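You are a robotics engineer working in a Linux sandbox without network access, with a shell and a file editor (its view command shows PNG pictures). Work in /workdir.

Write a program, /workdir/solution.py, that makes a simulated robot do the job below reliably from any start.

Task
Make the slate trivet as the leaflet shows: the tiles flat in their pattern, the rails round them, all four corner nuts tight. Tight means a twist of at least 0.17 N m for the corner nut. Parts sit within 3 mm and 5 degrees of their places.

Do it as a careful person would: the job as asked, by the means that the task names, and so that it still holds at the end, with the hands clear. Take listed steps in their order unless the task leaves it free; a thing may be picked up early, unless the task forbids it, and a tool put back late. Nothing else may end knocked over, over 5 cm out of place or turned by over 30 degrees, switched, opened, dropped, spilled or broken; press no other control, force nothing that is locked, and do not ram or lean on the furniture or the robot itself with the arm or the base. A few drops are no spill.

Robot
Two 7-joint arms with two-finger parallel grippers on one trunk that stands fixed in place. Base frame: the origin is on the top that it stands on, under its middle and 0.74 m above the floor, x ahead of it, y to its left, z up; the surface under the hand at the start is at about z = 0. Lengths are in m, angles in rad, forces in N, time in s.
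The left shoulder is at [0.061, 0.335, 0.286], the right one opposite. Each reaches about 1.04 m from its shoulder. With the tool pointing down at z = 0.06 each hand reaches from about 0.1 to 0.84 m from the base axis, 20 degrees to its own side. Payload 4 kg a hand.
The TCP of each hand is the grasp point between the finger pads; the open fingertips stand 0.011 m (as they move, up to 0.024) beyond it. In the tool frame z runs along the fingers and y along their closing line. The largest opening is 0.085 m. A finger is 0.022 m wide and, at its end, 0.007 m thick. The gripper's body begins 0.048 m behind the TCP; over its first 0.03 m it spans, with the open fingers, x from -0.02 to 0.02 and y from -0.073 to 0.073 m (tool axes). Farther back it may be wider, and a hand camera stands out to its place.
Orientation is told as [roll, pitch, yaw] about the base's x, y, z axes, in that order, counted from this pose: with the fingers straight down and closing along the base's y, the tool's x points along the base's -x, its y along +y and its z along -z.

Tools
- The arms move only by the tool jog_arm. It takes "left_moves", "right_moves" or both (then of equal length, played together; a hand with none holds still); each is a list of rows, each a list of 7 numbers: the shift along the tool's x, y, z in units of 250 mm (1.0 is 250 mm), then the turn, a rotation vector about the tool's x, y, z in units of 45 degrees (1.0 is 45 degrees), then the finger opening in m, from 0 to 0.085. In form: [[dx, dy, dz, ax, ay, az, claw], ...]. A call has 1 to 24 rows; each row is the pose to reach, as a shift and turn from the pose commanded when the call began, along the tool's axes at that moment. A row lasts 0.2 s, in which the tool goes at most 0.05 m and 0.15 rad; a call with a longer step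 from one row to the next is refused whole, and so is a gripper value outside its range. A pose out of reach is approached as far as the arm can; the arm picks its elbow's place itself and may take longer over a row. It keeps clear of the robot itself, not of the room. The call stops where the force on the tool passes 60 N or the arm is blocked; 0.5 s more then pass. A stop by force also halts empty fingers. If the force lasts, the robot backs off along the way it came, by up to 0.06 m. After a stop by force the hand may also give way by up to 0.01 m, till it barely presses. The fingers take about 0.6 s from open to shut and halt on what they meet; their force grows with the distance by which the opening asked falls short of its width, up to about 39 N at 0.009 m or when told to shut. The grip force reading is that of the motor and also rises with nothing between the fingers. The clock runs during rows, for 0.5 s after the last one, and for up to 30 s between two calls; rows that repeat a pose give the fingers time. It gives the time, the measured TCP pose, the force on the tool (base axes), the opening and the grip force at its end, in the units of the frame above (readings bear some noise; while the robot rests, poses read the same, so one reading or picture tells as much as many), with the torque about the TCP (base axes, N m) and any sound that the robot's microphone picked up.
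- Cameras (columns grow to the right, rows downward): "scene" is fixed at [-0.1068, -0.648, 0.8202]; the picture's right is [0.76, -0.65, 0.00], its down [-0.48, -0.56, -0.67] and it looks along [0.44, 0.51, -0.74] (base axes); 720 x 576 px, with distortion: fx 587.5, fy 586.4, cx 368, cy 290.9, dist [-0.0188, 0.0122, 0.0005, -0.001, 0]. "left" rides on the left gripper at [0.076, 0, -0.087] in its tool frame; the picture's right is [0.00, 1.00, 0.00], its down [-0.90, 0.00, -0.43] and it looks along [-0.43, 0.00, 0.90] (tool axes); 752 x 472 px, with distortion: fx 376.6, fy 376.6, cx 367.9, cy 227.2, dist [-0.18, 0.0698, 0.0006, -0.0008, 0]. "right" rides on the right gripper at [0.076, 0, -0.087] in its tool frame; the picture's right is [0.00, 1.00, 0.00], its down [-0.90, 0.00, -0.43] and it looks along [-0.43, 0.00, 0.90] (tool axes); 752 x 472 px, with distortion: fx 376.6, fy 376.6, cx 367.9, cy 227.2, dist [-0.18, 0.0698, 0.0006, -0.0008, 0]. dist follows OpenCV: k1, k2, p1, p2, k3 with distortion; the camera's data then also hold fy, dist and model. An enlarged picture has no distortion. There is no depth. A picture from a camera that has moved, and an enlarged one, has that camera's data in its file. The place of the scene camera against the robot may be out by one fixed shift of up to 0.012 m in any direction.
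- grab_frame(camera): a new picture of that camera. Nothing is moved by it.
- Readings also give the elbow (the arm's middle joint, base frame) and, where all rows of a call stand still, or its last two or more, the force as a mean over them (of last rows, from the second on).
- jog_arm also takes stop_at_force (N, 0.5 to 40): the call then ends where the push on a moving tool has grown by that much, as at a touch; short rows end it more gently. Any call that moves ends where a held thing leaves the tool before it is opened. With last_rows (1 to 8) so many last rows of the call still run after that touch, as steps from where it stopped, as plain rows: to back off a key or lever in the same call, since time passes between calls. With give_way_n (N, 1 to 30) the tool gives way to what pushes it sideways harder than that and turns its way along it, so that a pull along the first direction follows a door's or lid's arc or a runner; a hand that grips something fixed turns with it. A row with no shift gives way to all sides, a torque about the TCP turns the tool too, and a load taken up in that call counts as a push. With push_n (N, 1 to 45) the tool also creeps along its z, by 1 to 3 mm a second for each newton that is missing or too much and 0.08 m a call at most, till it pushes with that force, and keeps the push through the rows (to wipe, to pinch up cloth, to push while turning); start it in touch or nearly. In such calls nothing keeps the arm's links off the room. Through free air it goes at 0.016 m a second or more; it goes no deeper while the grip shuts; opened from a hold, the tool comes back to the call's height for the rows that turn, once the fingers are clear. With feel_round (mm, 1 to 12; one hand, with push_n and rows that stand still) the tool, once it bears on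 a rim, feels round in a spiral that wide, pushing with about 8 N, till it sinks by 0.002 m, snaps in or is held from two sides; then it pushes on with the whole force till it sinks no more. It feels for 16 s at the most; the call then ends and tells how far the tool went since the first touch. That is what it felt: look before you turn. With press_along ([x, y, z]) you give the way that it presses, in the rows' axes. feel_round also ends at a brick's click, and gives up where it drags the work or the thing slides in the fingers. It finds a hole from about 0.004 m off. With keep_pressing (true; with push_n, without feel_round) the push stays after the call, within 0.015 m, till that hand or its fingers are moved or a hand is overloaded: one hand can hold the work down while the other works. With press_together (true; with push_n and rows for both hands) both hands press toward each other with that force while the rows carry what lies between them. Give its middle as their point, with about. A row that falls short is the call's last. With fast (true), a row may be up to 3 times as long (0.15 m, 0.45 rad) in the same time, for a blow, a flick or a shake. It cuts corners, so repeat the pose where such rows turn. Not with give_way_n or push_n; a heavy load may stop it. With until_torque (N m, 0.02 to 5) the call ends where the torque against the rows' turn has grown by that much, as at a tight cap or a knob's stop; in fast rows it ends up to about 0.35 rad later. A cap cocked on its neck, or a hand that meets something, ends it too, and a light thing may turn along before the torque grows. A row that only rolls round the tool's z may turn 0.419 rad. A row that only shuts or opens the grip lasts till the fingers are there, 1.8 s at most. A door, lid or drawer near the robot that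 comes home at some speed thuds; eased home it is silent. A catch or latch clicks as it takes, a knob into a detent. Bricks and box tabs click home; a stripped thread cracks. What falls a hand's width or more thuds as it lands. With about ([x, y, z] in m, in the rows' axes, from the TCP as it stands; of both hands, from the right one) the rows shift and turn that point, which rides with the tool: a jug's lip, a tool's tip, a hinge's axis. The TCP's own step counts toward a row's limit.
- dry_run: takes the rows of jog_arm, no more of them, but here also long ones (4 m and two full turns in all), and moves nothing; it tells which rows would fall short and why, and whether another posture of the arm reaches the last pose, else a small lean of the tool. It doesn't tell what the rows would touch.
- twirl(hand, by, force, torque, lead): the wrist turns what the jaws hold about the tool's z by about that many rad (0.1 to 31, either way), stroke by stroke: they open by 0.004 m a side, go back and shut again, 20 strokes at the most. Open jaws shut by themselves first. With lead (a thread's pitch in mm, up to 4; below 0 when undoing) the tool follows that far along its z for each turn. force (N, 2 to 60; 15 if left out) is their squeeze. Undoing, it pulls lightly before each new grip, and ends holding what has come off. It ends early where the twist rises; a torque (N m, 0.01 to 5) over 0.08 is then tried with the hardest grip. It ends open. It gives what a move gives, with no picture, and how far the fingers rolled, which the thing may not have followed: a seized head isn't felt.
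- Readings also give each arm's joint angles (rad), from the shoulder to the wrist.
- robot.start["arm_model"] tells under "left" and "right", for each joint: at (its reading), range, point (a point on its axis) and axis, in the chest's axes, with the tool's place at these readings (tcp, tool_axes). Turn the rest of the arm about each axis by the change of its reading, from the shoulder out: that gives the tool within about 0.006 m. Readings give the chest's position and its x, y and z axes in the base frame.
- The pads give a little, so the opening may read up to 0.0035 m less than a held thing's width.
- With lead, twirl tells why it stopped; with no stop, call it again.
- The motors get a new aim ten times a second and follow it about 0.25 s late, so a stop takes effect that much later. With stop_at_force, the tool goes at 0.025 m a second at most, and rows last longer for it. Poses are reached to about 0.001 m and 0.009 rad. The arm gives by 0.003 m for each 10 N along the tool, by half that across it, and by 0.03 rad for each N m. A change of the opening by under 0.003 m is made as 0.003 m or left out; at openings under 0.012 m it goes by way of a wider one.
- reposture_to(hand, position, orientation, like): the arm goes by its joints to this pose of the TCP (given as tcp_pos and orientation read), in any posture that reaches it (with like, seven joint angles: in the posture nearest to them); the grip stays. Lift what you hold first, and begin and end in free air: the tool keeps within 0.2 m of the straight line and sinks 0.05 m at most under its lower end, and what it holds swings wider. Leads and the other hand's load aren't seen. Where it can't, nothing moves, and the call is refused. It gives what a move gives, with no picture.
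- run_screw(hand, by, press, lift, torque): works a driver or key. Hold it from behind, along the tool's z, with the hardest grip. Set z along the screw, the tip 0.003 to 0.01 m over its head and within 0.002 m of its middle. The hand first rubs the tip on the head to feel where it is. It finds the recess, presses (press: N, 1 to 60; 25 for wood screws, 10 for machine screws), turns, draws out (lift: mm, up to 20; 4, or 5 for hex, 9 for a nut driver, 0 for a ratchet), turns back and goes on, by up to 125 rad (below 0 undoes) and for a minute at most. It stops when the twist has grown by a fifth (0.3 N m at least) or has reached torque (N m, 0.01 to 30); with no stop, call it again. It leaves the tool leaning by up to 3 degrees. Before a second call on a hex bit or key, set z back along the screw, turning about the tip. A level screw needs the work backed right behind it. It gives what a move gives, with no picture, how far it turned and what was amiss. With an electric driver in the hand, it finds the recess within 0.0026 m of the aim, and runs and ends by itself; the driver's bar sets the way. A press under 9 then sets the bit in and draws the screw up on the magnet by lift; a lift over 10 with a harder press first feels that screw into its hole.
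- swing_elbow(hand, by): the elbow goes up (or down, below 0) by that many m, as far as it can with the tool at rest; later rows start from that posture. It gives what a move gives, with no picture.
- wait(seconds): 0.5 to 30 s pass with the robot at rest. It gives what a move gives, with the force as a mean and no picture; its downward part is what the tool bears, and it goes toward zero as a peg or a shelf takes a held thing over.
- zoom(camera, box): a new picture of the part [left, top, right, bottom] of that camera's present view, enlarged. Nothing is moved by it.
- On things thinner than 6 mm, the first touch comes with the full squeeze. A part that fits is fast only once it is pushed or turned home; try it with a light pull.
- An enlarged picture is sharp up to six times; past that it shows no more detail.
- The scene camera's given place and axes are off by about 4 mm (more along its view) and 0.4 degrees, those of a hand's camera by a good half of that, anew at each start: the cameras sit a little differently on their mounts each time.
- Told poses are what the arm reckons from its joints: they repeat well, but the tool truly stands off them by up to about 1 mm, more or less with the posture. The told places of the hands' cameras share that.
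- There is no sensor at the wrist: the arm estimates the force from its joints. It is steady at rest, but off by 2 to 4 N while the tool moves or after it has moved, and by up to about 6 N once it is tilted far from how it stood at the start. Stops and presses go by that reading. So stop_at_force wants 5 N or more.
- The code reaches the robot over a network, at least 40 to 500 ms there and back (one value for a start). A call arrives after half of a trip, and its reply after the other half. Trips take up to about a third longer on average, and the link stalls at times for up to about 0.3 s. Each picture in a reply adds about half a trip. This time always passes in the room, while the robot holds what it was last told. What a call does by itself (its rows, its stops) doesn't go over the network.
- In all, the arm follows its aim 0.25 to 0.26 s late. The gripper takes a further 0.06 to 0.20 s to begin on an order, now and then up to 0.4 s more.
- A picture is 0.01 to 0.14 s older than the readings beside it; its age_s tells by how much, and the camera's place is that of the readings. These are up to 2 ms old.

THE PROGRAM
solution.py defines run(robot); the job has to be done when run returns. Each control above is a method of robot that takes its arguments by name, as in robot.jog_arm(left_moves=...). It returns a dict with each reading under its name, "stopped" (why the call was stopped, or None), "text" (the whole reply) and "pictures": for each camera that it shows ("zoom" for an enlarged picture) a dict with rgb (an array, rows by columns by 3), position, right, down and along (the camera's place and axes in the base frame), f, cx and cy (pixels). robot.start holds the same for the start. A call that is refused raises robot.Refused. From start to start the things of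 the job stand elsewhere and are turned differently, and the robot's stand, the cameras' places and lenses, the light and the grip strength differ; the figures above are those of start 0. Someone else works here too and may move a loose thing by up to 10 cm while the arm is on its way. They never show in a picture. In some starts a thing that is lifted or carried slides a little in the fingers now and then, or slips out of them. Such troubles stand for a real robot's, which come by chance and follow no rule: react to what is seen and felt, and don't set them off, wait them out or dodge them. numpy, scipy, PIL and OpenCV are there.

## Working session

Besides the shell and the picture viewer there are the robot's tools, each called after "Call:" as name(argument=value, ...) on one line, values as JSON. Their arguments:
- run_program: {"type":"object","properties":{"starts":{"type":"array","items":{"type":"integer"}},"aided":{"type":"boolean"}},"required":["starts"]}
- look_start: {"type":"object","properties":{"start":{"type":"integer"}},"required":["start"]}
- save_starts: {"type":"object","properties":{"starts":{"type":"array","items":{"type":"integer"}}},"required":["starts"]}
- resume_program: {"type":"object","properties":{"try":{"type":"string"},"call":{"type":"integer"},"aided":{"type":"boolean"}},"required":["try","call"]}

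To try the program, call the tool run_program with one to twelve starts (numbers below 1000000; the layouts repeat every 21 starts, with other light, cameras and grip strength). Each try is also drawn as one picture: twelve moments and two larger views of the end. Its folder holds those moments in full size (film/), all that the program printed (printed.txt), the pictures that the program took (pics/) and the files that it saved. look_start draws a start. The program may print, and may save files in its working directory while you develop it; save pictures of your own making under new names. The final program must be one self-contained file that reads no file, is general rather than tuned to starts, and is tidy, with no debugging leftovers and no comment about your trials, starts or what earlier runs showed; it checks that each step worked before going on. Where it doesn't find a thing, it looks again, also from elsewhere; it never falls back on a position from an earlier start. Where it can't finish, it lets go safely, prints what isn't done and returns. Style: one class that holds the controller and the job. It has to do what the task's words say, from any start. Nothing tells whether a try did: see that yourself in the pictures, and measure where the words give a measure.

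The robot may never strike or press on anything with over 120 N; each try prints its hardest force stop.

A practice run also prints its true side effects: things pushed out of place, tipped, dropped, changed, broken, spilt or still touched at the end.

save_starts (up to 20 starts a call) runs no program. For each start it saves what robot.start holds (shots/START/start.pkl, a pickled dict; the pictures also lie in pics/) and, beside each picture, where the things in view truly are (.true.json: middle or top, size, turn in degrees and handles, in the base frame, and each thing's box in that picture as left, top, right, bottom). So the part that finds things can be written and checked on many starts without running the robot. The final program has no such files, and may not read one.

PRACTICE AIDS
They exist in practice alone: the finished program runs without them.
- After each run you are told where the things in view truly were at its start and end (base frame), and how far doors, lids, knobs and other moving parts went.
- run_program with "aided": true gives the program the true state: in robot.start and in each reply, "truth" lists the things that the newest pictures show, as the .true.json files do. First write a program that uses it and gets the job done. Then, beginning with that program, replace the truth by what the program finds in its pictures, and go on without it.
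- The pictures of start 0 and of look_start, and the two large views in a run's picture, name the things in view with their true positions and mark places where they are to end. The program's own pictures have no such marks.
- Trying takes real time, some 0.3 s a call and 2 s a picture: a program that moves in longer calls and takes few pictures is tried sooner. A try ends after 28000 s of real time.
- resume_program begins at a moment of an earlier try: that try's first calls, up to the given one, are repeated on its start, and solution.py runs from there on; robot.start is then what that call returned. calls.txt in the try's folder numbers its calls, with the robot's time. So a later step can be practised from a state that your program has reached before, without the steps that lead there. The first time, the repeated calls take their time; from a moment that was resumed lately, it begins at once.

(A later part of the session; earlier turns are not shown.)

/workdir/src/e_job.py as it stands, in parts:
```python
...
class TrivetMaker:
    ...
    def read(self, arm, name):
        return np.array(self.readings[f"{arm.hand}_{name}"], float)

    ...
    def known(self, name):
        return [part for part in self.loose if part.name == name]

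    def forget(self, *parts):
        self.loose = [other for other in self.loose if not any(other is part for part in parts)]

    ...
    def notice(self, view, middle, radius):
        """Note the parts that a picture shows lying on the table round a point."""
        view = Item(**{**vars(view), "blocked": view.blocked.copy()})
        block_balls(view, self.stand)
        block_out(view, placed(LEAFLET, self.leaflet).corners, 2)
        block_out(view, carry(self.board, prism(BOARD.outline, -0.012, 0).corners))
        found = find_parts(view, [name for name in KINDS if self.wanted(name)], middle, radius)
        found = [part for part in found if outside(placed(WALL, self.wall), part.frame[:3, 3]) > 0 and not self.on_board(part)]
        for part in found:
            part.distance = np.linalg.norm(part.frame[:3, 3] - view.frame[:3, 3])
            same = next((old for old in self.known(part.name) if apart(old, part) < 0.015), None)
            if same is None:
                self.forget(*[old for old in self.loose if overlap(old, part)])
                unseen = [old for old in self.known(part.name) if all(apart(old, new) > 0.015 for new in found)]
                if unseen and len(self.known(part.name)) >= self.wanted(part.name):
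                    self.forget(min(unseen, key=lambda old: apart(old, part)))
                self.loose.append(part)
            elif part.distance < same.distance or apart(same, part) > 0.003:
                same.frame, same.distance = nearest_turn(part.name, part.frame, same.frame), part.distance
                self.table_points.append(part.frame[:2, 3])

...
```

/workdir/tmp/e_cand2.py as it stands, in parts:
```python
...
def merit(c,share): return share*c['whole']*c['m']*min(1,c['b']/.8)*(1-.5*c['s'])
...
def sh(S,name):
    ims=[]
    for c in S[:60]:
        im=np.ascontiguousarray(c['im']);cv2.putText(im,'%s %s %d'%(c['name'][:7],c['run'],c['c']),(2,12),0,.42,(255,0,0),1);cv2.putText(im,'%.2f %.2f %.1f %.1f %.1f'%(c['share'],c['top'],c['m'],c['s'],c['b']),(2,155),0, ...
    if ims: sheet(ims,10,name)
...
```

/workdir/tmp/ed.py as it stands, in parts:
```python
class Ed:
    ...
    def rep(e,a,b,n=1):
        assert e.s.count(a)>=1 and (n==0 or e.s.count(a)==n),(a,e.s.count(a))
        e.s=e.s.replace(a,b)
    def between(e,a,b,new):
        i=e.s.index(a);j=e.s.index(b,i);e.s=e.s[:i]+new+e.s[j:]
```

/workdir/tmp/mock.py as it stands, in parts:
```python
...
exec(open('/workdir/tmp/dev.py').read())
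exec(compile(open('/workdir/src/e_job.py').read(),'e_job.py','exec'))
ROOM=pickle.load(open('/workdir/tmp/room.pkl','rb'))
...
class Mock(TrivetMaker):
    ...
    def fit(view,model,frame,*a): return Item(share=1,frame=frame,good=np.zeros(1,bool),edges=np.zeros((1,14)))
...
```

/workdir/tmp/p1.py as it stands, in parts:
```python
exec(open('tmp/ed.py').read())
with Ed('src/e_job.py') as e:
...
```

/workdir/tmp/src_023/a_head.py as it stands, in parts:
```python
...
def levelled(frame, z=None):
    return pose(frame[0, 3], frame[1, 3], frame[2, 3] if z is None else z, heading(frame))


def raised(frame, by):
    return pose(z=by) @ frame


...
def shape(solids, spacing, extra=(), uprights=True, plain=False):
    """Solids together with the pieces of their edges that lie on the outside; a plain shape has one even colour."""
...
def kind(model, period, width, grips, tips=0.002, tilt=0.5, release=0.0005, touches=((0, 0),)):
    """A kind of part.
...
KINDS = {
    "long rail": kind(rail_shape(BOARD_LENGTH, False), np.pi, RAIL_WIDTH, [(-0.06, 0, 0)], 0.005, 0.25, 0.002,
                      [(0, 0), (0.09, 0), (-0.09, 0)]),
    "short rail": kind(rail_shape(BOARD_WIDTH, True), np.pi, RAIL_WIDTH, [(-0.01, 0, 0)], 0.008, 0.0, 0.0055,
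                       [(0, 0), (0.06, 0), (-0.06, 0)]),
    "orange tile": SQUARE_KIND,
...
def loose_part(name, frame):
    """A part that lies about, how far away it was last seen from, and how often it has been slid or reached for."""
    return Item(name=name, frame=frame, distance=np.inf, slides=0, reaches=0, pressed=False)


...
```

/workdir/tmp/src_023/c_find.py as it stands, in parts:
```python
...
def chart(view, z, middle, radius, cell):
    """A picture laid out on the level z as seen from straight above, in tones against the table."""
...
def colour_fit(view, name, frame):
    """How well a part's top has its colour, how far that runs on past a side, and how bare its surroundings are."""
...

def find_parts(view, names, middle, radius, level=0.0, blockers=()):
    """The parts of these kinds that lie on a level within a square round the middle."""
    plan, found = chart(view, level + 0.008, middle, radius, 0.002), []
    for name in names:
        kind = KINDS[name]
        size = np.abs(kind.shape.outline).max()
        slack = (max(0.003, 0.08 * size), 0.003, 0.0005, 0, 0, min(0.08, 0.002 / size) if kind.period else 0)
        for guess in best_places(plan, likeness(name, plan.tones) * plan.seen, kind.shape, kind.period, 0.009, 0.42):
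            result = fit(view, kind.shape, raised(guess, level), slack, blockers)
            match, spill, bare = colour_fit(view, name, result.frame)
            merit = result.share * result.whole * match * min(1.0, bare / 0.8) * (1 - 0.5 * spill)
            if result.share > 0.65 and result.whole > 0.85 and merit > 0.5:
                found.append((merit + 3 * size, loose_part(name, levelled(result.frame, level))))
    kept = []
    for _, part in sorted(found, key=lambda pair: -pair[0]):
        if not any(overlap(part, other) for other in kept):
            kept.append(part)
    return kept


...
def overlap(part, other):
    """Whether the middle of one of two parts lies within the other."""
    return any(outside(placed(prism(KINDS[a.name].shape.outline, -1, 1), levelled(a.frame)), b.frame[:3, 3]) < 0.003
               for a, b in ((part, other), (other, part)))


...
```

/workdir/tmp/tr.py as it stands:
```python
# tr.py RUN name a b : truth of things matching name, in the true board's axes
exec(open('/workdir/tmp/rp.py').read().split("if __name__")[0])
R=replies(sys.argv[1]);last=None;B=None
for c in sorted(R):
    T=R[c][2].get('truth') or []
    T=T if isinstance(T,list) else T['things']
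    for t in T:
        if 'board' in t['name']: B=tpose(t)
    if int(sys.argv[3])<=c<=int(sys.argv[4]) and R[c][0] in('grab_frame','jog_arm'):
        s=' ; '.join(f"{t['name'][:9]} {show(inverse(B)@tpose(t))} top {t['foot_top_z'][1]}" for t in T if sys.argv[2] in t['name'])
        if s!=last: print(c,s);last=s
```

View /workdir/tmp/a.png

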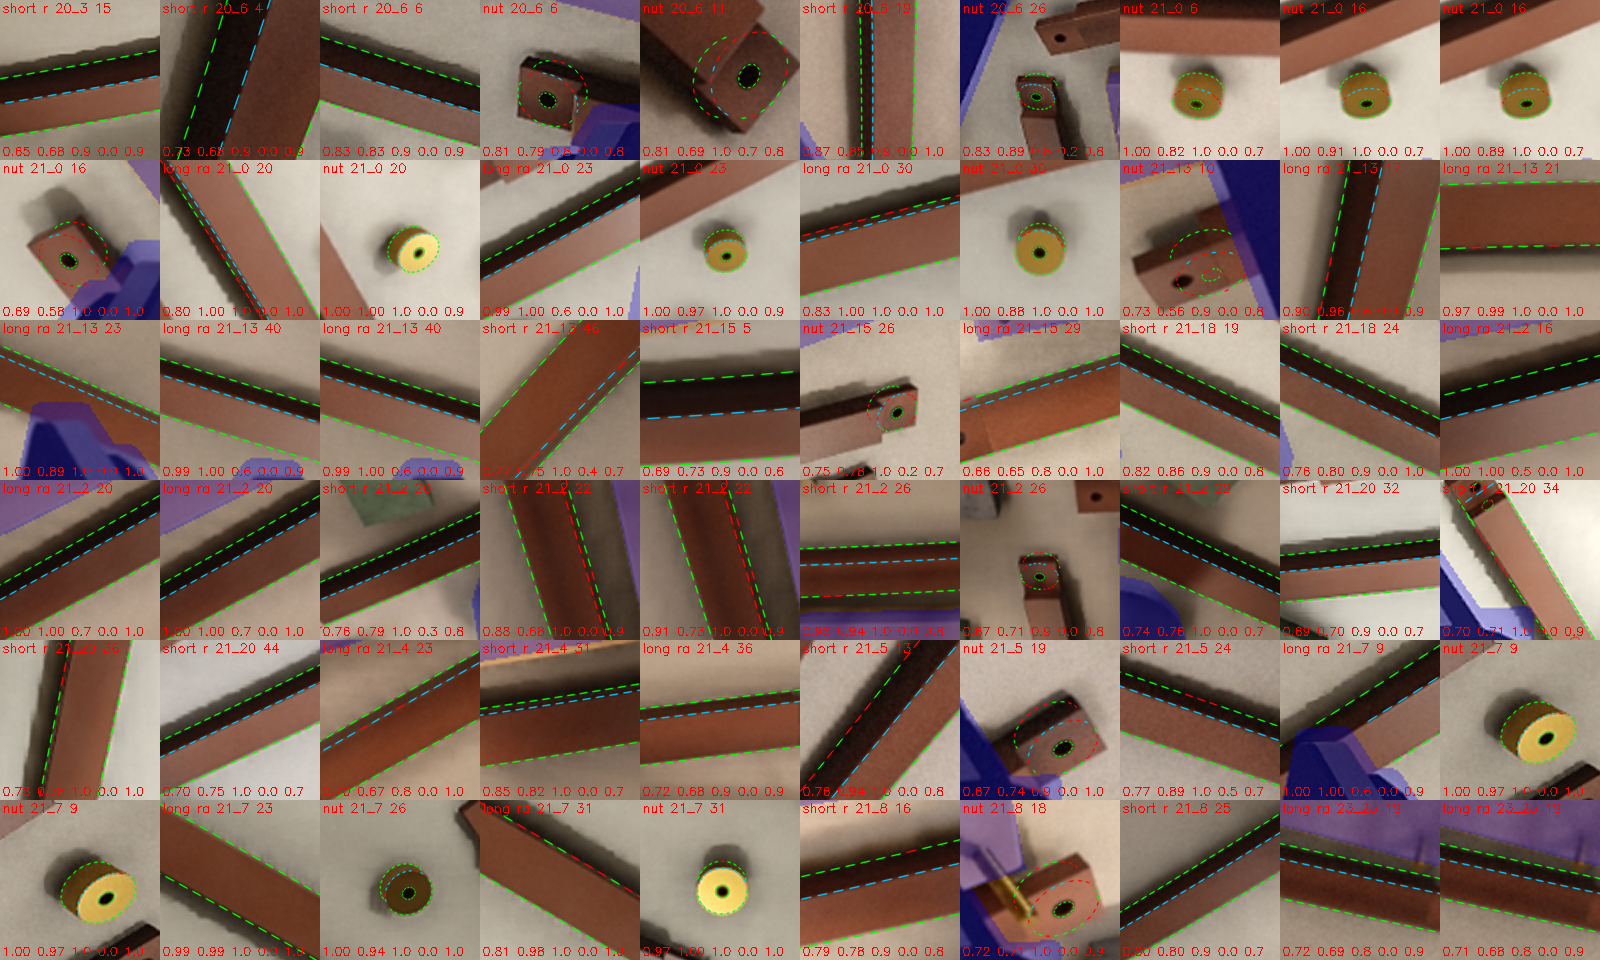

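View /workdir/tmp/b.png

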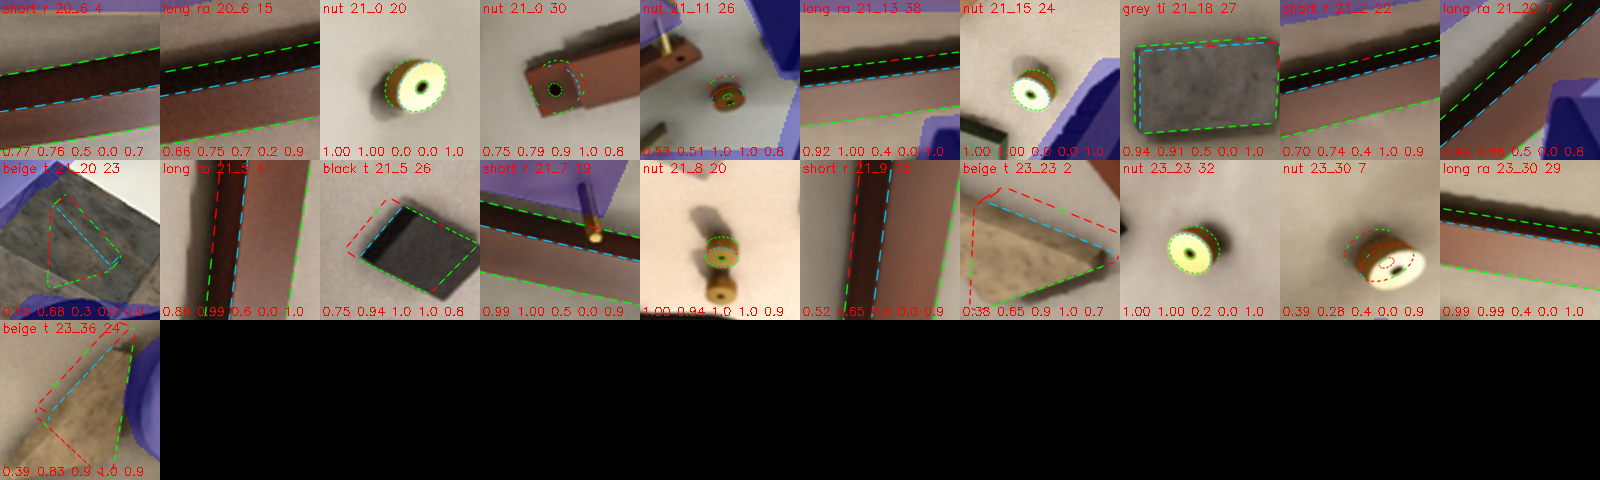

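```bash
cd /workdir && cat >> tmp/e_cand2.py <<'E'
print()
bins=[0,.5,.65,.75,.8,.85,.9,.95,1.01]
for n in ('long rail','short rail','nut'):
    for lab in (1,0):
        for nm,sel in (('colour ok',lambda c:merit(c,1)>.6),('colour weak',lambda c:.3<merit(c,1)<=.6),('colour bad',lambda c:merit(c,1)<=.3)):
            print(n,lab,nm,np.histogram([c['share'] for c in C if c['name']==n and c['lab']==lab and sel(c)],bins)[0])
sh([c for c in C if c['name']=='nut' and c['share']>.8 and (not c['lab'] or c['share']<.95 or merit(c,1)<.6)],'tmp/a.png')
E
python tmp/e_cand2.py | tail -18
```

```text
long rail 1 colour ok [ 0  0  2  2  4  9 15 48]
long rail 1 colour weak [ 1  0  3  0  0  3  6 17]
long rail 1 colour bad [0 0 0 0 0 0 0 0]
long rail 0 colour ok [ 29 136  44   1   2   0   0   8]
long rail 0 colour weak [27 45 15  5  0  1  0  2]
long rail 0 colour bad [11 11  5  0  1  0  0  0]
short rail 1 colour ok [  0   1   3   4   1   3   8 108]
short rail 1 colour weak [0 0 0 1 0 0 0 2]
short rail 1 colour bad [0 0 1 0 0 0 0 0]
short rail 0 colour ok [ 7 19 29 10  7  2  1  1]
short rail 0 colour weak [21 76 85 34 20 30 11  3]
short rail 0 colour bad [ 7 22 24  3  5  1  2  0]
nut 1 colour ok [  0   0   1   1   0   4  11 312]
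nut 1 colour weak [4 2 2 1 1 0 0 5]
nut 1 colour bad [0 0 2 0 0 0 1 9]
nut 0 colour ok [ 2  4  7  3  5  0  0 10]
nut 0 colour weak [125 193 122  57  23   4   1   0]
nut 0 colour bad [154 174 104  35  24   4   0   1]
```

View /workdir/tmp/a.png

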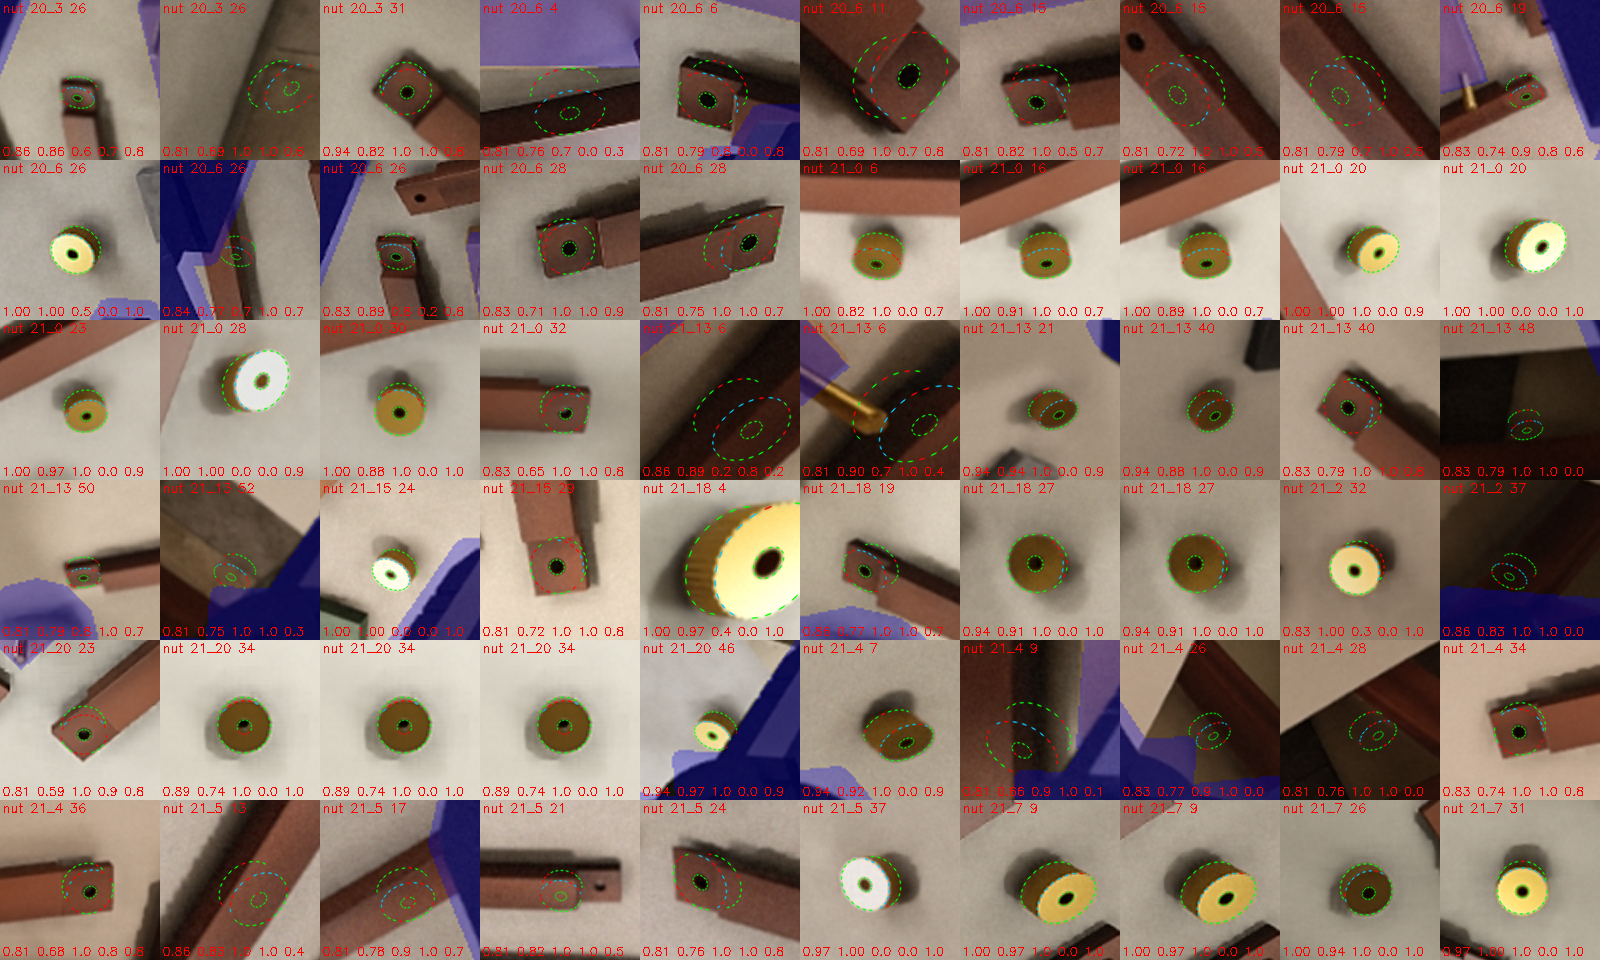

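```bash
cd /workdir && cat > tmp/e_cand3.py <<'E'
exec(open('/workdir/tmp/dev.py').read())
C=sum((pickle.load(open(f,'rb')) for f in sorted(glob.glob('tmp/cand/*.pkl'))),[])
def merit(c,share,m): return share*c['whole']*m*min(1,c['b']/.8)*(1-.5*c['s'])
def old(c): return c['share']>.65 and merit(c,c['share'],c['m'])>.5
def mk(th,top):
    def f(c):
        p=KINDS[c['name']].shape.plain
        sh=max(c['share'],c['top']) if p or top else c['share']
        m=c['m'] if p or c['share']<.95 else max(c['m'],.7)
        return sh>(.65 if p else th) and merit(c,sh,m)>.5
    return f
for n in KINDS:
    S=[c for c in C if c['name']==n]
    def cnt(f):
        A=[c for c in S if f(c)]
        return '%d/%d/%d'%(len({(c['run'],c['c'],*np.round(c['xy']/.02)) for c in A if c['lab']}),sum(not c['lab'] and c['share']>.95 for c in A),sum(not c['lab'] and c['share']<=.95 for c in A))
    print(n,*[cnt(f) for f in(old,mk(.8,0),mk(.85,0),mk(.85,1),mk(.87,1))])
ims=[]
for c in [c for c in C if mk(.85,1)(c) and not c['lab'] and c['name']!='nut' or mk(.85,1)(c) and not c['lab'] and c['share']<.95]:
    print(c['run'],c['c'],c['name'],np.round(c['xy'],3),*['%s %.2f'%(k,c[k]) for k in('share','top','whole','m','s','b')])
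E
python tmp/e_cand3.py
```

```text
long rail 82/10/14 86/10/3 82/10/1 90/10/4 90/10/4
short rail 116/1/29 110/1/10 109/1/3 115/1/11 114/1/7
orange tile 96/0/0 96/0/0 96/0/0 96/0/0 96/0/0
green tile 128/0/0 128/0/0 128/0/0 128/0/0 128/0/0
beige tile 202/0/0 209/0/0 209/0/0 209/0/0 209/0/0
grey tile 97/0/1 100/0/1 100/0/1 100/0/1 100/0/1
black tile 95/0/0 95/0/0 95/0/0 95/0/0 95/0/0
nut 276/10/10 285/11/3 285/11/0 285/11/1 285/11/1
20_6 19 short rail [ 0.188 -0.012] share 0.87 top 0.85 whole 0.94 m 0.92 s 0.00 b 1.00
20_6 26 nut [0.303 0.145] share 0.83 top 0.89 whole 1.00 m 0.79 s 0.16 b 0.76
21_0 20 long rail [ 0.223 -0.085] share 0.80 top 1.00 whole 1.00 m 1.00 s 0.00 b 1.00
21_0 23 long rail [ 0.224 -0.084] share 0.99 top 1.00 whole 1.00 m 0.62 s 0.00 b 1.00
21_0 30 long rail [ 0.223 -0.084] share 0.83 top 1.00 whole 1.00 m 1.00 s 0.00 b 1.00
21_13 17 long rail [ 0.269 -0.308] share 0.90 top 0.96 whole 0.94 m 0.64 s 0.00 b 0.88
21_13 21 long rail [ 0.267 -0.309] share 0.97 top 0.99 whole 1.00 m 1.00 s 0.00 b 1.00
21_13 23 long rail [ 0.268 -0.308] share 1.00 top 0.89 whole 0.88 m 1.00 s 0.00 b 1.00
21_13 40 long rail [ 0.268 -0.308] share 0.99 top 1.00 whole 1.00 m 0.61 s 0.00 b 0.93
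21_13 40 long rail [ 0.268 -0.308] share 0.99 top 1.00 whole 1.00 m 0.61 s 0.00 b 0.93
21_18 19 short rail [ 0.198 -0.298] share 0.82 top 0.86 whole 0.89 m 0.86 s 0.00 b 0.81
21_2 16 long rail [ 0.257 -0.018] share 1.00 top 1.00 whole 0.94 m 0.55 s 0.00 b 1.00
21_2 20 long rail [ 0.258 -0.017] share 1.00 top 1.00 whole 1.00 m 0.73 s 0.00 b 1.00
21_2 20 long rail [ 0.258 -0.017] share 1.00 top 1.00 whole 1.00 m 0.73 s 0.00 b 1.00
21_2 22 short rail [0.384 0.184] share 0.88 top 0.68 whole 1.00 m 1.00 s 0.00 b 0.95
21_2 22 short rail [0.384 0.184] share 0.91 top 0.73 whole 1.00 m 1.00 s 0.00 b 0.95
21_2 26 short rail [0.384 0.185] share 0.98 top 0.94 whole 1.00 m 1.00 s 0.00 b 0.75
21_5 13 short rail [0.535 0.232] share 0.76 top 0.94 whole 0.92 m 1.00 s 0.00 b 0.76
21_5 24 short rail [0.51  0.233] share 0.77 top 0.89 whole 1.00 m 1.00 s 0.46 b 0.74
21_7 9 long rail [ 0.33  -0.256] share 1.00 top 1.00 whole 0.91 m 0.62 s 0.00 b 0.93
21_7 23 long rail [ 0.328 -0.255] share 0.99 top 0.99 whole 1.00 m 1.00 s 0.00 b 1.00
21_7 31 long rail [ 0.328 -0.256] share 0.81 top 0.98 whole 0.88 m 1.00 s 0.00 b 1.00
23_23 19 short rail [0.095 0.031] share 0.63 top 0.87 whole 1.00 m 0.88 s 0.00 b 0.92
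23_23 19 grey tile [ 0.031 -0.131] share 0.89 top 1.00 whole 1.00 m 0.82 s 0.44 b 1.00
23_23 21 short rail [ 0.26  -0.067] share 0.75 top 1.00 whole 0.85 m 1.00 s 0.00 b 0.91
23_23 21 short rail [ 0.26  -0.067] share 0.75 top 0.98 whole 0.86 m 1.00 s 0.00 b 0.91
23_28 38 short rail [ 0.191 -0.325] share 0.81 top 0.88 whole 1.00 m 0.84 s 0.00 b 0.81
23_36 24 short rail [0.476 0.143] share 0.83 top 0.86 whole 1.00 m 1.00 s 0.00 b 0.56
```

```bash
cd /workdir && cat > tmp/p2.py <<'E'
exec(open('tmp/ed.py').read())
with Ed('src/c_find.py') as e:
    e.rep('''def find_parts(view, names, middle, radius, level=0.0, blockers=()):
    """The parts of these kinds that lie on a level within a square round the middle."""
    plan, found = chart(view, level + 0.008, middle, radius, 0.002), []''','''def find_parts(view, names, middle, radius):
    """The parts of these kinds that lie on the table within a square round the middle."""
    plan, found = chart(view, 0.008, middle, radius, 0.002), []''')
    e.between('''            result = fit(view, kind.shape, raised(guess, level), slack, blockers)''','''    kept = []''','''            result = fit(view, kind.shape, guess, slack)
            if result.whole < 0.85:
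                continue
            # Bottom edges may be lost in a shadow, and glare may wash out the colour of wood and brass.
            share = max(result.share, result.good[result.edges[:, 9] > 0.99].mean())
            match, spill, bare = colour_fit(view, name, result.frame)
            match = max(match, 0.7 * (result.share > 0.95 and not kind.shape.plain))
            merit = share * result.whole * match * min(1.0, bare / 0.8) * (1 - 0.5 * spill)
            if share > (0.65 if kind.shape.plain else 0.87) and merit > 0.5:
                found.append((merit + 3 * size, loose_part(name, levelled(result.frame, 0))))
''')
with Ed('src/e_job.py') as e:
    e.rep('''            if same is None:
                self.forget(*[old for old in self.loose if overlap(old, part)])
''','''            if same is None:
                # A stretch of a long rail looks like a short one.
                if any(overlap(old, part) and self.match(view, old, old.frame, 0.0015).merit
                       for old in self.known("long rail") if part.name != old.name):
                    continue
                self.forget(*[old for old in self.loose if overlap(old, part)])
''')
E
python tmp/p2.py; grep -n "find_parts" src/*.py tmp/mock.py; for r in 23_28 23_30 23_23; do grep -v "laid\|nut tight" runs/023_start${r#23_}/printed.txt; echo; done
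```

```text
src/c_find.py:103:def find_parts(view, names, middle, radius):
src/e_job.py:376:        found = find_parts(view, [name for name in KINDS if self.wanted(name)], middle, radius)
tmp/mock.py:116:    global hue_fit,find_parts,fit,misses,fit_together
tmp/mock.py:118:    def find_parts(view,names,middle,radius,**k):
  105.1 s  [35] the right hand has no clear way
  175.4 s  [78] the long rail isn't where it was
  220.9 s  [106] the left hand has no clear way
  314.3 s  [159] the right hand has no clear way
  422.8 s  [230] the right hand has no clear way
  710.2 s  [413] the black tile needs a closer look
  761.5 s  [448] the black tile needs a closer look
  774.9 s  [459] the orange tile needs a closer look
  777.8 s  [461] the orange tile isn't where it was
 1804.5 s  [734] the trivet is finished

  115.1 s  [40] the fingers met something on the way down to the long rail
  122.2 s  [45] the long rail isn't where it was
  511.0 s  [316] the black tile isn't where it was
  653.8 s  [416] the nut isn't where it was
 1601.3 s  [655] the trivet is finished

  530.5 s  [310] the fingers did not close on the black tile as they should
  699.6 s  [425] the short rail is hemmed in
  703.4 s  [428] the short rail is hemmed in
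  707.3 s  [431] the short rail is hemmed in
  711.2 s  [434] the short rail is hemmed in
  715.1 s  [437] the short rail is hemmed in
  718.8 s  [440] the short rail is hemmed in
  723.6 s  [443] the short rail is hemmed in
  727.4 s  [446] the short rail is hemmed in
  731.4 s  [449] the short rail is hemmed in
  735.3 s  [452] the short rail is hemmed in
  739.2 s  [455] the short rail is hemmed in
  743.1 s  [458] the short rail is hemmed in
  747.0 s  [461] the short rail is hemmed in
  747.0 s  [461] giving up: too much has gone wrong with this step
  750.4 s  [463] not done: short rail, short rail, nut, nut, nut, nut
```

```bash
cd /workdir && python tmp/rp.py 23_28 66 84; python tmp/tr.py 23_28 "long" 55 100; echo; python tmp/rp.py 23_28 408 470 | cut -c1-150; python tmp/tr.py 23_28 "black" 330 470;  python tmp/tr.py 23_28 "orange" 330 470
```

```text
66 161.7 jog_ r 2  [551.8 -102.9 86.1 | 0.11 -14.90 134.82] op 0.0259 gf 31 F [-1.8  1.5  1.6] Tz 0.06  
67 161.7 grab r 0  [551.8 -102.9 86.1 | 0.11 -14.90 134.82] op 0.0259 gf 31 F [-1.8  1.5  1.6] Tz 0.06  ['086_right.png']
68 163.4 jog_ r 2  [551.7 -102.8 85.1 | 0.29 -14.55 134.87] op 0.0259 gf 31 F [-0.1  0.9  1.3] Tz 0.13  
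69 164.6 jog_ r 2  [551.6 -102.4 84.8 | -0.11 -14.78 134.82] op 0.0259 gf 31 F [-0.8  1.3  0.5] Tz 0.19  
70 164.6 grab r 0  [551.6 -102.4 84.8 | -0.11 -14.78 134.82] op 0.0259 gf 31 F [-0.8  1.3  0.5] Tz 0.19  ['089_right.png']
71 167.3 jog_ r 7 {'stop_at_force': 8} [551.7 -102.0 53.0 | -0.11 -14.78 134.82] op 0.0259 gf 30 F [-0.4  1.3  1. ] Tz 0.11  
72 168.5 jog_ r 1  [551.8 -102.0 53.4 | -0.11 -14.78 134.82] op 0.0333 gf 0 F [-0.6  1.4  1.6] Tz 0.13  
73 169.7 jog_ r 2  [551.6 -102.6 123.3 | -0.11 -14.73 134.82] op 0.0333 gf 0 F [-0.8  1.3  0.6] Tz 0.01  
74 169.7 grab r 0  [551.6 -102.6 123.3 | -0.11 -14.73 134.82] op 0.0333 gf 0 F [-0.8  1.3  0.6] Tz 0.01  ['094_right.png']
75 172.1 jog_ r 4  [507.5 -57.2 70.8 | 0.11 -0.11 134.99] op 0.0141 gf 0 F [0.5 0.8 1.6] Tz -0.02  
76 174.0 jog_ r 5 {'stop_at_force': 12} [507.5 -56.9 60.1 | 0.11 -0.11 134.99] op 0.0141 gf 0 F [-2.8  0.9  3.2] Tz 0.03 stopped in row 5 (right hand): the force on the tool changed by as much as was asked; the commanded pose now lies on the row's line, as far along as the tool got 
77 175.4 jog_ r 3  [482.8 -32.7 100.4 | 0.00 -0.11 134.99] op 0.0141 gf 0 F [-1.8 -0.7  1.2] Tz 0.01  
78 175.4 grab r 0  [482.8 -32.7 100.4 | 0.00 -0.11 134.99] op 0.0141 gf 0 F [-1.8 -0.7  1.2] Tz 0.01  ['098_right.png']
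79 177.2 wait r 0 {'seconds': 0.5} [482.8 -32.7 100.4 | 0.11 -0.23 134.99] op 0.0141 gf 0 F [-1.9 -0.6  1.1] Tz 0.02  
80 179.5 jog_ r 6  [467.9 -195.8 200.5 | -0.29 0.00 129.37] op 0.0847 gf 0 F [-1.1 -0.5  1.6] Tz 0.12  
81 179.5 grab r 0  [467.9 -195.8 200.5 | -0.29 0.00 129.37] op 0.0847 gf 0 F [-1.1 -0.5  1.6] Tz 0.12  ['102_right.png']
82 187.1 jog_ r 5  [556.5 -90.5 101.0 | -0.11 -0.11 114.19] op 0.0137 gf 0 F [-0.4 -0.8  1.4] Tz -0.14  
83 187.1 grab r 0  [556.5 -90.5 101.0 | -0.11 -0.11 114.19] op 0.0137 gf 0 F [-0.4 -0.8  1.4] Tz -0.14  ['105_right.png']
84 189.9 jog_ r 3  [507.2 -56.8 69.7 | 0.00 0.11 114.19] op 0.0137 gf 0 F [-0.6  1.6  1.4] Tz 0.10  
55 long rail [0.0 -82.0 0.0 | 0.00 0.00 0.00] top 0.036 ; long rail [-2.1 -330.2 -20.0 | 0.00 0.00 -1.00] top 0.016
62 long rail [0.0 -82.0 0.0 | 0.00 0.00 0.00] top 0.036 ; long rail [-0.7 82.7 41.0 | 0.00 0.00 0.00] top 0.078
63 long rail [0.0 -82.0 0.0 | 0.00 0.00 0.00] top 0.036 ; long rail [-0.7 82.7 43.0 | 0.00 0.00 0.00] top 0.08
64 long rail [0.0 -82.0 0.0 | 0.00 0.00 0.00] top 0.036 ; long rail [-0.7 82.7 35.0 | 0.00 0.00 0.00] top 0.073
65 long rail [0.0 -82.0 0.0 | 0.00 0.00 0.00] top 0.036 ; long rail [0.0 83.4 35.0 | 0.00 0.00 0.00] top 0.073
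66 long rail [0.0 -82.0 0.0 | 0.00 0.00 0.00] top 0.036 ; long rail [-0.7 82.7 35.0 | 0.00 0.00 0.00] top 0.074
68 long rail [0.0 -82.0 0.0 | 0.00 0.00 0.00] top 0.036 ; long rail [0.0 82.0 34.0 | 0.00 0.00 0.00] top 0.071
69 long rail [0.0 -82.0 0.0 | 0.00 0.00 0.00] top 0.036 ; long rail [-0.7 82.7 34.0 | 0.00 0.00 0.00] top 0.072
71 long rail [0.0 -82.0 0.0 | 0.00 0.00 0.00] top 0.036 ; long rail [-0.7 82.7 2.0 | 0.00 0.00 0.00] top 0.04
72 long rail [0.0 -82.0 0.0 | 0.00 0.00 0.00] top 0.036 ; long rail [-0.7 82.7 0.0 | 0.00 0.00 0.00] top 0.036

408 703.5 jog_ r 4 {'stop_at_force': 8} [525.7 -241.1 46.2 | -0.29 -0.11 -44.92] op 0.0300 gf 0 F [-0.8  1.2  0.7] Tz 0.11  
409 705.3 jog_ r 5  [510.2 -227.5 46.8 | -0.29 -0.23 -44.92] op 0.0300 gf 0 F [-0.7 -1.5  2. ] Tz 0.05  
410 706.7 jog_ r 3  [512.8 -230.0 103.1 | -0.29 -0.11 -44.98] op 0.0300 gf 0 F [ 0.5 -0.5  1. ] Tz -0.16  
411 706.7 grab r 0  [512.8 -230.0 103.1 | -0.29 -0.11 -44.98] op 0.0300 gf 0 F [ 0.5 -0.5  1. ] Tz -0.16  ['457_right.png']
412 710.2 jog_ r 10  [439.2 -133.8 140.6 | -0.11 -0.11 -119.18] op 0.0851 gf 0 F [1.6 0.9 0.9] Tz 0.10  
413 710.2 grab r 0  [439.2 -133.8 140.6 | -0.11 -0.11 -119.18] op 0.0851 gf 0 F [1.6 0.9 0.9] Tz 0.10  ['459_right.png']
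414 712.8 jog_ r 3  [516.2 -181.1 94.5 | -0.11 0.00 -134.19] op 0.0141 gf 0 F [0.7 0.9 3. ] Tz 0.24  
415 712.8 grab r 0  [516.2 -181.1 94.5 | -0.11 0.00 -134.19] op 0.0141 gf 0 F [0.7 0.9 3. ] Tz 0.24  ['461_right.png']
416 717.0 jog_ r 14  [564.9 -180.7 65.4 | 0.29 0.00 135.16] op 0.0300 gf 0 F [-0.2  0.7  2.8] Tz 0.08  
417 718.6 jog_ r 4 {'stop_at_force': 8} [565.0 -180.3 47.9 | 0.17 0.00 135.28] op 0.0300 gf 0 F [-1.  -0.6  2. ] Tz 0.34  
418 719.9 jog_ r 2  [560.6 -175.3 47.8 | 0.17 0.00 135.28] op 0.0300 gf 0 F [-0.5 -0.6  2.2] Tz 0.19  
419 721.6 jog_ r 4  [513.8 -129.8 103.8 | -0.11 0.52 135.28] op 0.0300 gf 0 F [-1.   0.1  3.4] Tz 0.09  
420 721.6 grab r 0  [513.8 -129.8 103.8 | -0.11 0.52 135.28] op 0.0300 gf 0 F [-1.   0.1  3.4] Tz 0.09  ['466_right.png']
421 724.8 jog_ r 9  [430.6 -123.4 140.6 | 0.11 0.17 -159.00] op 0.0851 gf 0 F [-0.4  0.1  3.3] Tz -0.02  
422 724.8 grab r 0  [430.6 -123.4 140.6 | 0.11 0.17 -159.00] op 0.0851 gf 0 F [-0.4  0.1  3.3] Tz -0.02  ['468_right.png']
423 729.2 jog_ r 11  [433.9 -436.8 380.0 | -0.11 0.00 155.50] op 0.0851 gf 0 F [ 0.  -0.2  2.5] Tz 0.08  
424 734.7 jog_ l 23  [254.0 -68.0 101.4 | 0.11 0.17 43.09] op 0.0559 gf 0 F [-0.7 -0.6  1.2] Tz 0.10  
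425 734.7 grab l 0  [254.0 -68.0 101.4 | 0.11 0.17 43.09] op 0.0559 gf 0 F [-0.7 -0.6  1.2] Tz 0.10  ['472_left.png']
426 736.8 jog_ l 2  [253.7 -67.7 53.8 | 0.11 0.11 43.09] op 0.0359 gf 0 F [-1.   0.2  0. ] Tz 0.06  
427 738.6 jog_ l 5 {'stop_at_force': 8} [253.6 -68.2 31.7 | 0.11 0.11 43.09] op 0.0359 gf 0 F [-0.6 -0.1  1.2] Tz 0.14  
428 739.7 jog_ l 1  [253.6 -68.2 32.0 | 0.11 0.11 43.09] op 0.0259 gf 31 F [-0.4  0.   2. ] Tz 0.12  
429 741.6 jog_ l 5  [353.4 -35.4 95.0 | 0.11 0.00 44.92] op 0.0259 gf 31 F [-1.8 -0.5 -0.4] Tz -0.02  
430 741.6 grab l 0  [353.4 -35.4 95.0 | 0.11 0.00 44.92] op 0.0259 gf 31 F [-1.8 -0.5 -0.4] Tz -0.02  ['477_left.png']
431 743.5 jog_ l 1  [353.1 -36.2 85.6 | 0.11 -0.11 44.81] op 0.0259 gf 31 F [-0.1 -0.4 -0.1] Tz 0.03  
432 743.5 grab l 0  [353.1 -36.2 85.6 | 0.11 -0.11 44.81] op 0.0259 gf 31 F [-0.1 -0.4 -0.1] Tz 0.03  ['479_left.png']
433 745.1 jog_ l 2  [354.1 -36.2 85.4 | -0.23 0.17 44.92] op 0.0259 gf 31 F [-0.1  0.2 -1. ] Tz 0.07  
434 745.1 grab l 0  [354.1 -36.2 85.4 | -0.23 0.17 44.92] op 0.0259 gf 31 F [-0.1  0.2 -1. ] Tz 0.07  ['481_left.png']
435 746.9 jog_ l 2  [353.6 -36.4 86.3 | 0.17 -0.11 44.92] op 0.0259 gf 30 F [-0.3  0.  -1. ] Tz 0.08  
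436 746.9 grab l 0  [353.6 -36.4 86.3 | 0.17 -0.11 44.92] op 0.0259 gf 30 F [-0.3  0.  -1. ] Tz 0.08  ['483_left.png']
437 748.5 jog_ l 2  [353.5 -36.3 85.9 | 0.00 0.29 45.26] op 0.0259 gf 31 F [-0.1  0.4  1.2] Tz -0.13  
438 748.5 grab l 0  [353.5 -36.3 85.9 | 0.00 0.29 45.26] op 0.0259 gf 31 F [-0.1  0.4  1.2] Tz -0.13  ['485_left.png']
439 751.0 jog_ l 6 {'stop_at_force': 8} [353.7 -36.2 56.9 | 0.06 0.40 45.21] op 0.0259 gf 31 F [ 0.2 -1.6  1.7] Tz -0.01  
440 752.2 jog_ l 1  [353.3 -36.2 56.9 | 0.11 0.29 45.21] op 0.0329 gf 0 F [ 0.1 -1.3  1.9] Tz 0.00  
441 753.6 jog_ l 2  [353.9 -36.4 127.5 | -0.00 0.40 45.21] op 0.0329 gf 0 F [-0.2 -1.1 -0.8] Tz 0.15  
442 753.6 grab l 0  [353.9 -36.4 127.5 | -0.00 0.40 45.21] op 0.0329 gf 0 F [-0.2 -1.1 -0.8] Tz 0.15  ['489_left.png']
443 755.9 jog_ l 3  [360.5 -29.0 70.3 | -0.11 0.00 45.21] op 0.0141 gf 0 F [-0.9  0.2  1.8] Tz -0.05  
444 757.8 jog_ l 5 {'stop_at_force': 12} [360.5 -29.1 60.1 | -0.11 0.00 45.21] op 0.0141 gf 0 F [ 0.2 -0.6  1.2] Tz -0.05 stopped in row 5 (left hand)
445 759.3 jog_ l 3  [385.8 -4.5 101.8 | -0.17 0.11 45.21] op 0.0141 gf 0 F [-0.7 -0.9 -1. ] Tz 0.07  
446 759.3 grab l 0  [385.8 -4.5 101.8 | -0.17 0.11 45.21] op 0.0141 gf 0 F [-0.7 -0.9 -1. ] Tz 0.07  ['493_left.png']
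447 761.5 jog_ l 4  [467.2 -110.9 139.2 | 0.29 0.17 20.68] op 0.0851 gf 0 F [-0.4  0.7 -0.4] Tz 0.03  
448 761.5 grab l 0  [467.2 -110.9 139.2 | 0.29 0.17 20.68] op 0.0851 gf 0 F [-0.4  0.7 -0.4] Tz 0.03  ['495_left.png']
449 764.7 jog_ l 3  [394.8 -65.1 95.1 | 0.29 0.00 20.80] op 0.0141 gf 0 F [ 0.  -0.5  0.4] Tz 0.00  
450 764.7 grab l 0  [394.8 -65.1 95.1 | 0.29 0.00 20.80] op 0.0141 gf 0 F [ 0.  -0.5  0.4] Tz 0.00  ['497_left.png']
451 766.8 jog_ l 2  [361.4 -76.3 65.5 | -0.11 0.00 20.91] op 0.0141 gf 0 F [-0.8 -0.5  1. ] Tz -0.02  
452 768.3 jog_ l 4 {'stop_at_force': 6} [360.9 -76.9 56.2 | -0.11 0.00 20.91] op 0.0141 gf 0 F [-0.5 -0.1  1.7] Tz -0.09 stopped in row 4 (left hand):
453 769.5 jog_ l 2  [360.9 -77.6 56.3 | 0.00 -0.06 20.97] op 0.0144 gf 0 F [1.1 2.8 5.8] Tz -0.04  
454 770.5 jog_ l 1  [360.0 -79.7 56.3 | 0.00 -0.06 20.97] op 0.0141 gf 1 F [2.7 1.9 4.7] Tz -0.07  
455 771.5 jog_ l 1  [359.9 -79.8 56.3 | -0.11 -0.11 20.91] op 0.0141 gf 1 F [2.7 2.  4.6] Tz -0.05  
456 772.8 jog_ l 2  [390.5 -67.1 94.4 | -0.17 0.11 20.91] op 0.0141 gf 0 F [-0.7  0.  -0.3] Tz 0.07  
457 772.8 grab l 0  [390.5 -67.1 94.4 | -0.17 0.11 20.91] op 0.0141 gf 0 F [-0.7  0.  -0.3] Tz 0.07  ['504_left.png']
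458 774.9 jog_ l 3  [467.4 -111.6 139.9 | 0.52 0.29 20.91] op 0.0847 gf 0 F [-1.3  0.  -0.2] Tz -0.18  
459 774.9 grab l 0  [467.4 -111.6 139.9 | 0.52 0.29 20.91] op 0.0847 gf 0 F [-1.3  0.  -0.2] Tz -0.18  ['507_left.png']
460 777.8 jog_ l 2  [506.4 -80.3 94.7 | -0.29 0.00 20.80] op 0.0137 gf 0 F [-0.2 -0.6  1.1] Tz -0.01  
461 777.8 grab l 0  [506.4 -80.3 94.7 | -0.29 0.00 20.80] op 0.0137 gf 0 F [-0.2 -0.6  1.1] Tz -0.01  ['509_left.png']
462 779.8 wait r 0 {'seconds': 0.5} [434.1 -436.3 379.5 | 0.00 -0.11 155.50] op 0.0851 gf 0 F [ 0.  -0.2  2.4] Tz 0.12  
463 781.9 jog_ l 5  [381.6 -128.8 199.3 | -0.40 -0.23 56.21] op 0.0847 gf 0 F [ 0.5 -0.3 -0.7] Tz -0.01  
464 781.9 grab l 0  [381.6 -128.8 199.3 | -0.40 -0.23 56.21] op 0.0847 gf 0 F [ 0.5 -0.3 -0.7] Tz -0.01  ['512_left.png']
465 786.4 jog_ l 5  [485.3 -61.4 96.4 | -0.11 0.40 70.93] op 0.0137 gf 0 F [-1.4  0.3 -1.3] Tz 0.03  
466 786.4 grab l 0  [485.3 -61.4 96.4 | -0.11 0.40 70.93] op 0.0137 gf 0 F [-1.4  0.3 -1.3] Tz 0.03  ['514_left.png']
467 790.1 jog_ l 8  [588.5 -169.9 83.2 | 0.17 17.30 116.02] op 0.0137 gf 0 F [-0.3  0.6  0.5] Tz -0.08  
468 790.1 grab l 0  [588.5 -169.9 83.2 | 0.17 17.30 116.02] op 0.0137 gf 0 F [-0.3  0.6  0.5] Tz -0.08  ['516_left.png']
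469 792.9 jog_ l 3  [604.9 -202.6 55.6 | 0.06 17.53 115.91] op 0.0137 gf 0 F [ 1.  -1.2 -0.3] Tz -0.10  
470 794.8 jog_ l 5 {'stop_at_force': 6} [604.3 -201.6 42.7 | 0.06 17.53 115.91] op 0.0137 gf 0 F [0.1 0.7 1.8] Tz 0.05 stopped in row 5 (left hand): t
330 black end [91.2 36.1 0.0 | 0.00 0.00 0.00] top 0.032
418 black end [89.1 36.8 0.0 | 0.00 0.00 0.00] top 0.032
330 orange sq [0.7 34.6 0.0 | 0.00 0.00 -135.00] top 0.032 ; orange sq [0.7 -34.6 0.0 | 0.00 0.00 45.00] top 0.032
```

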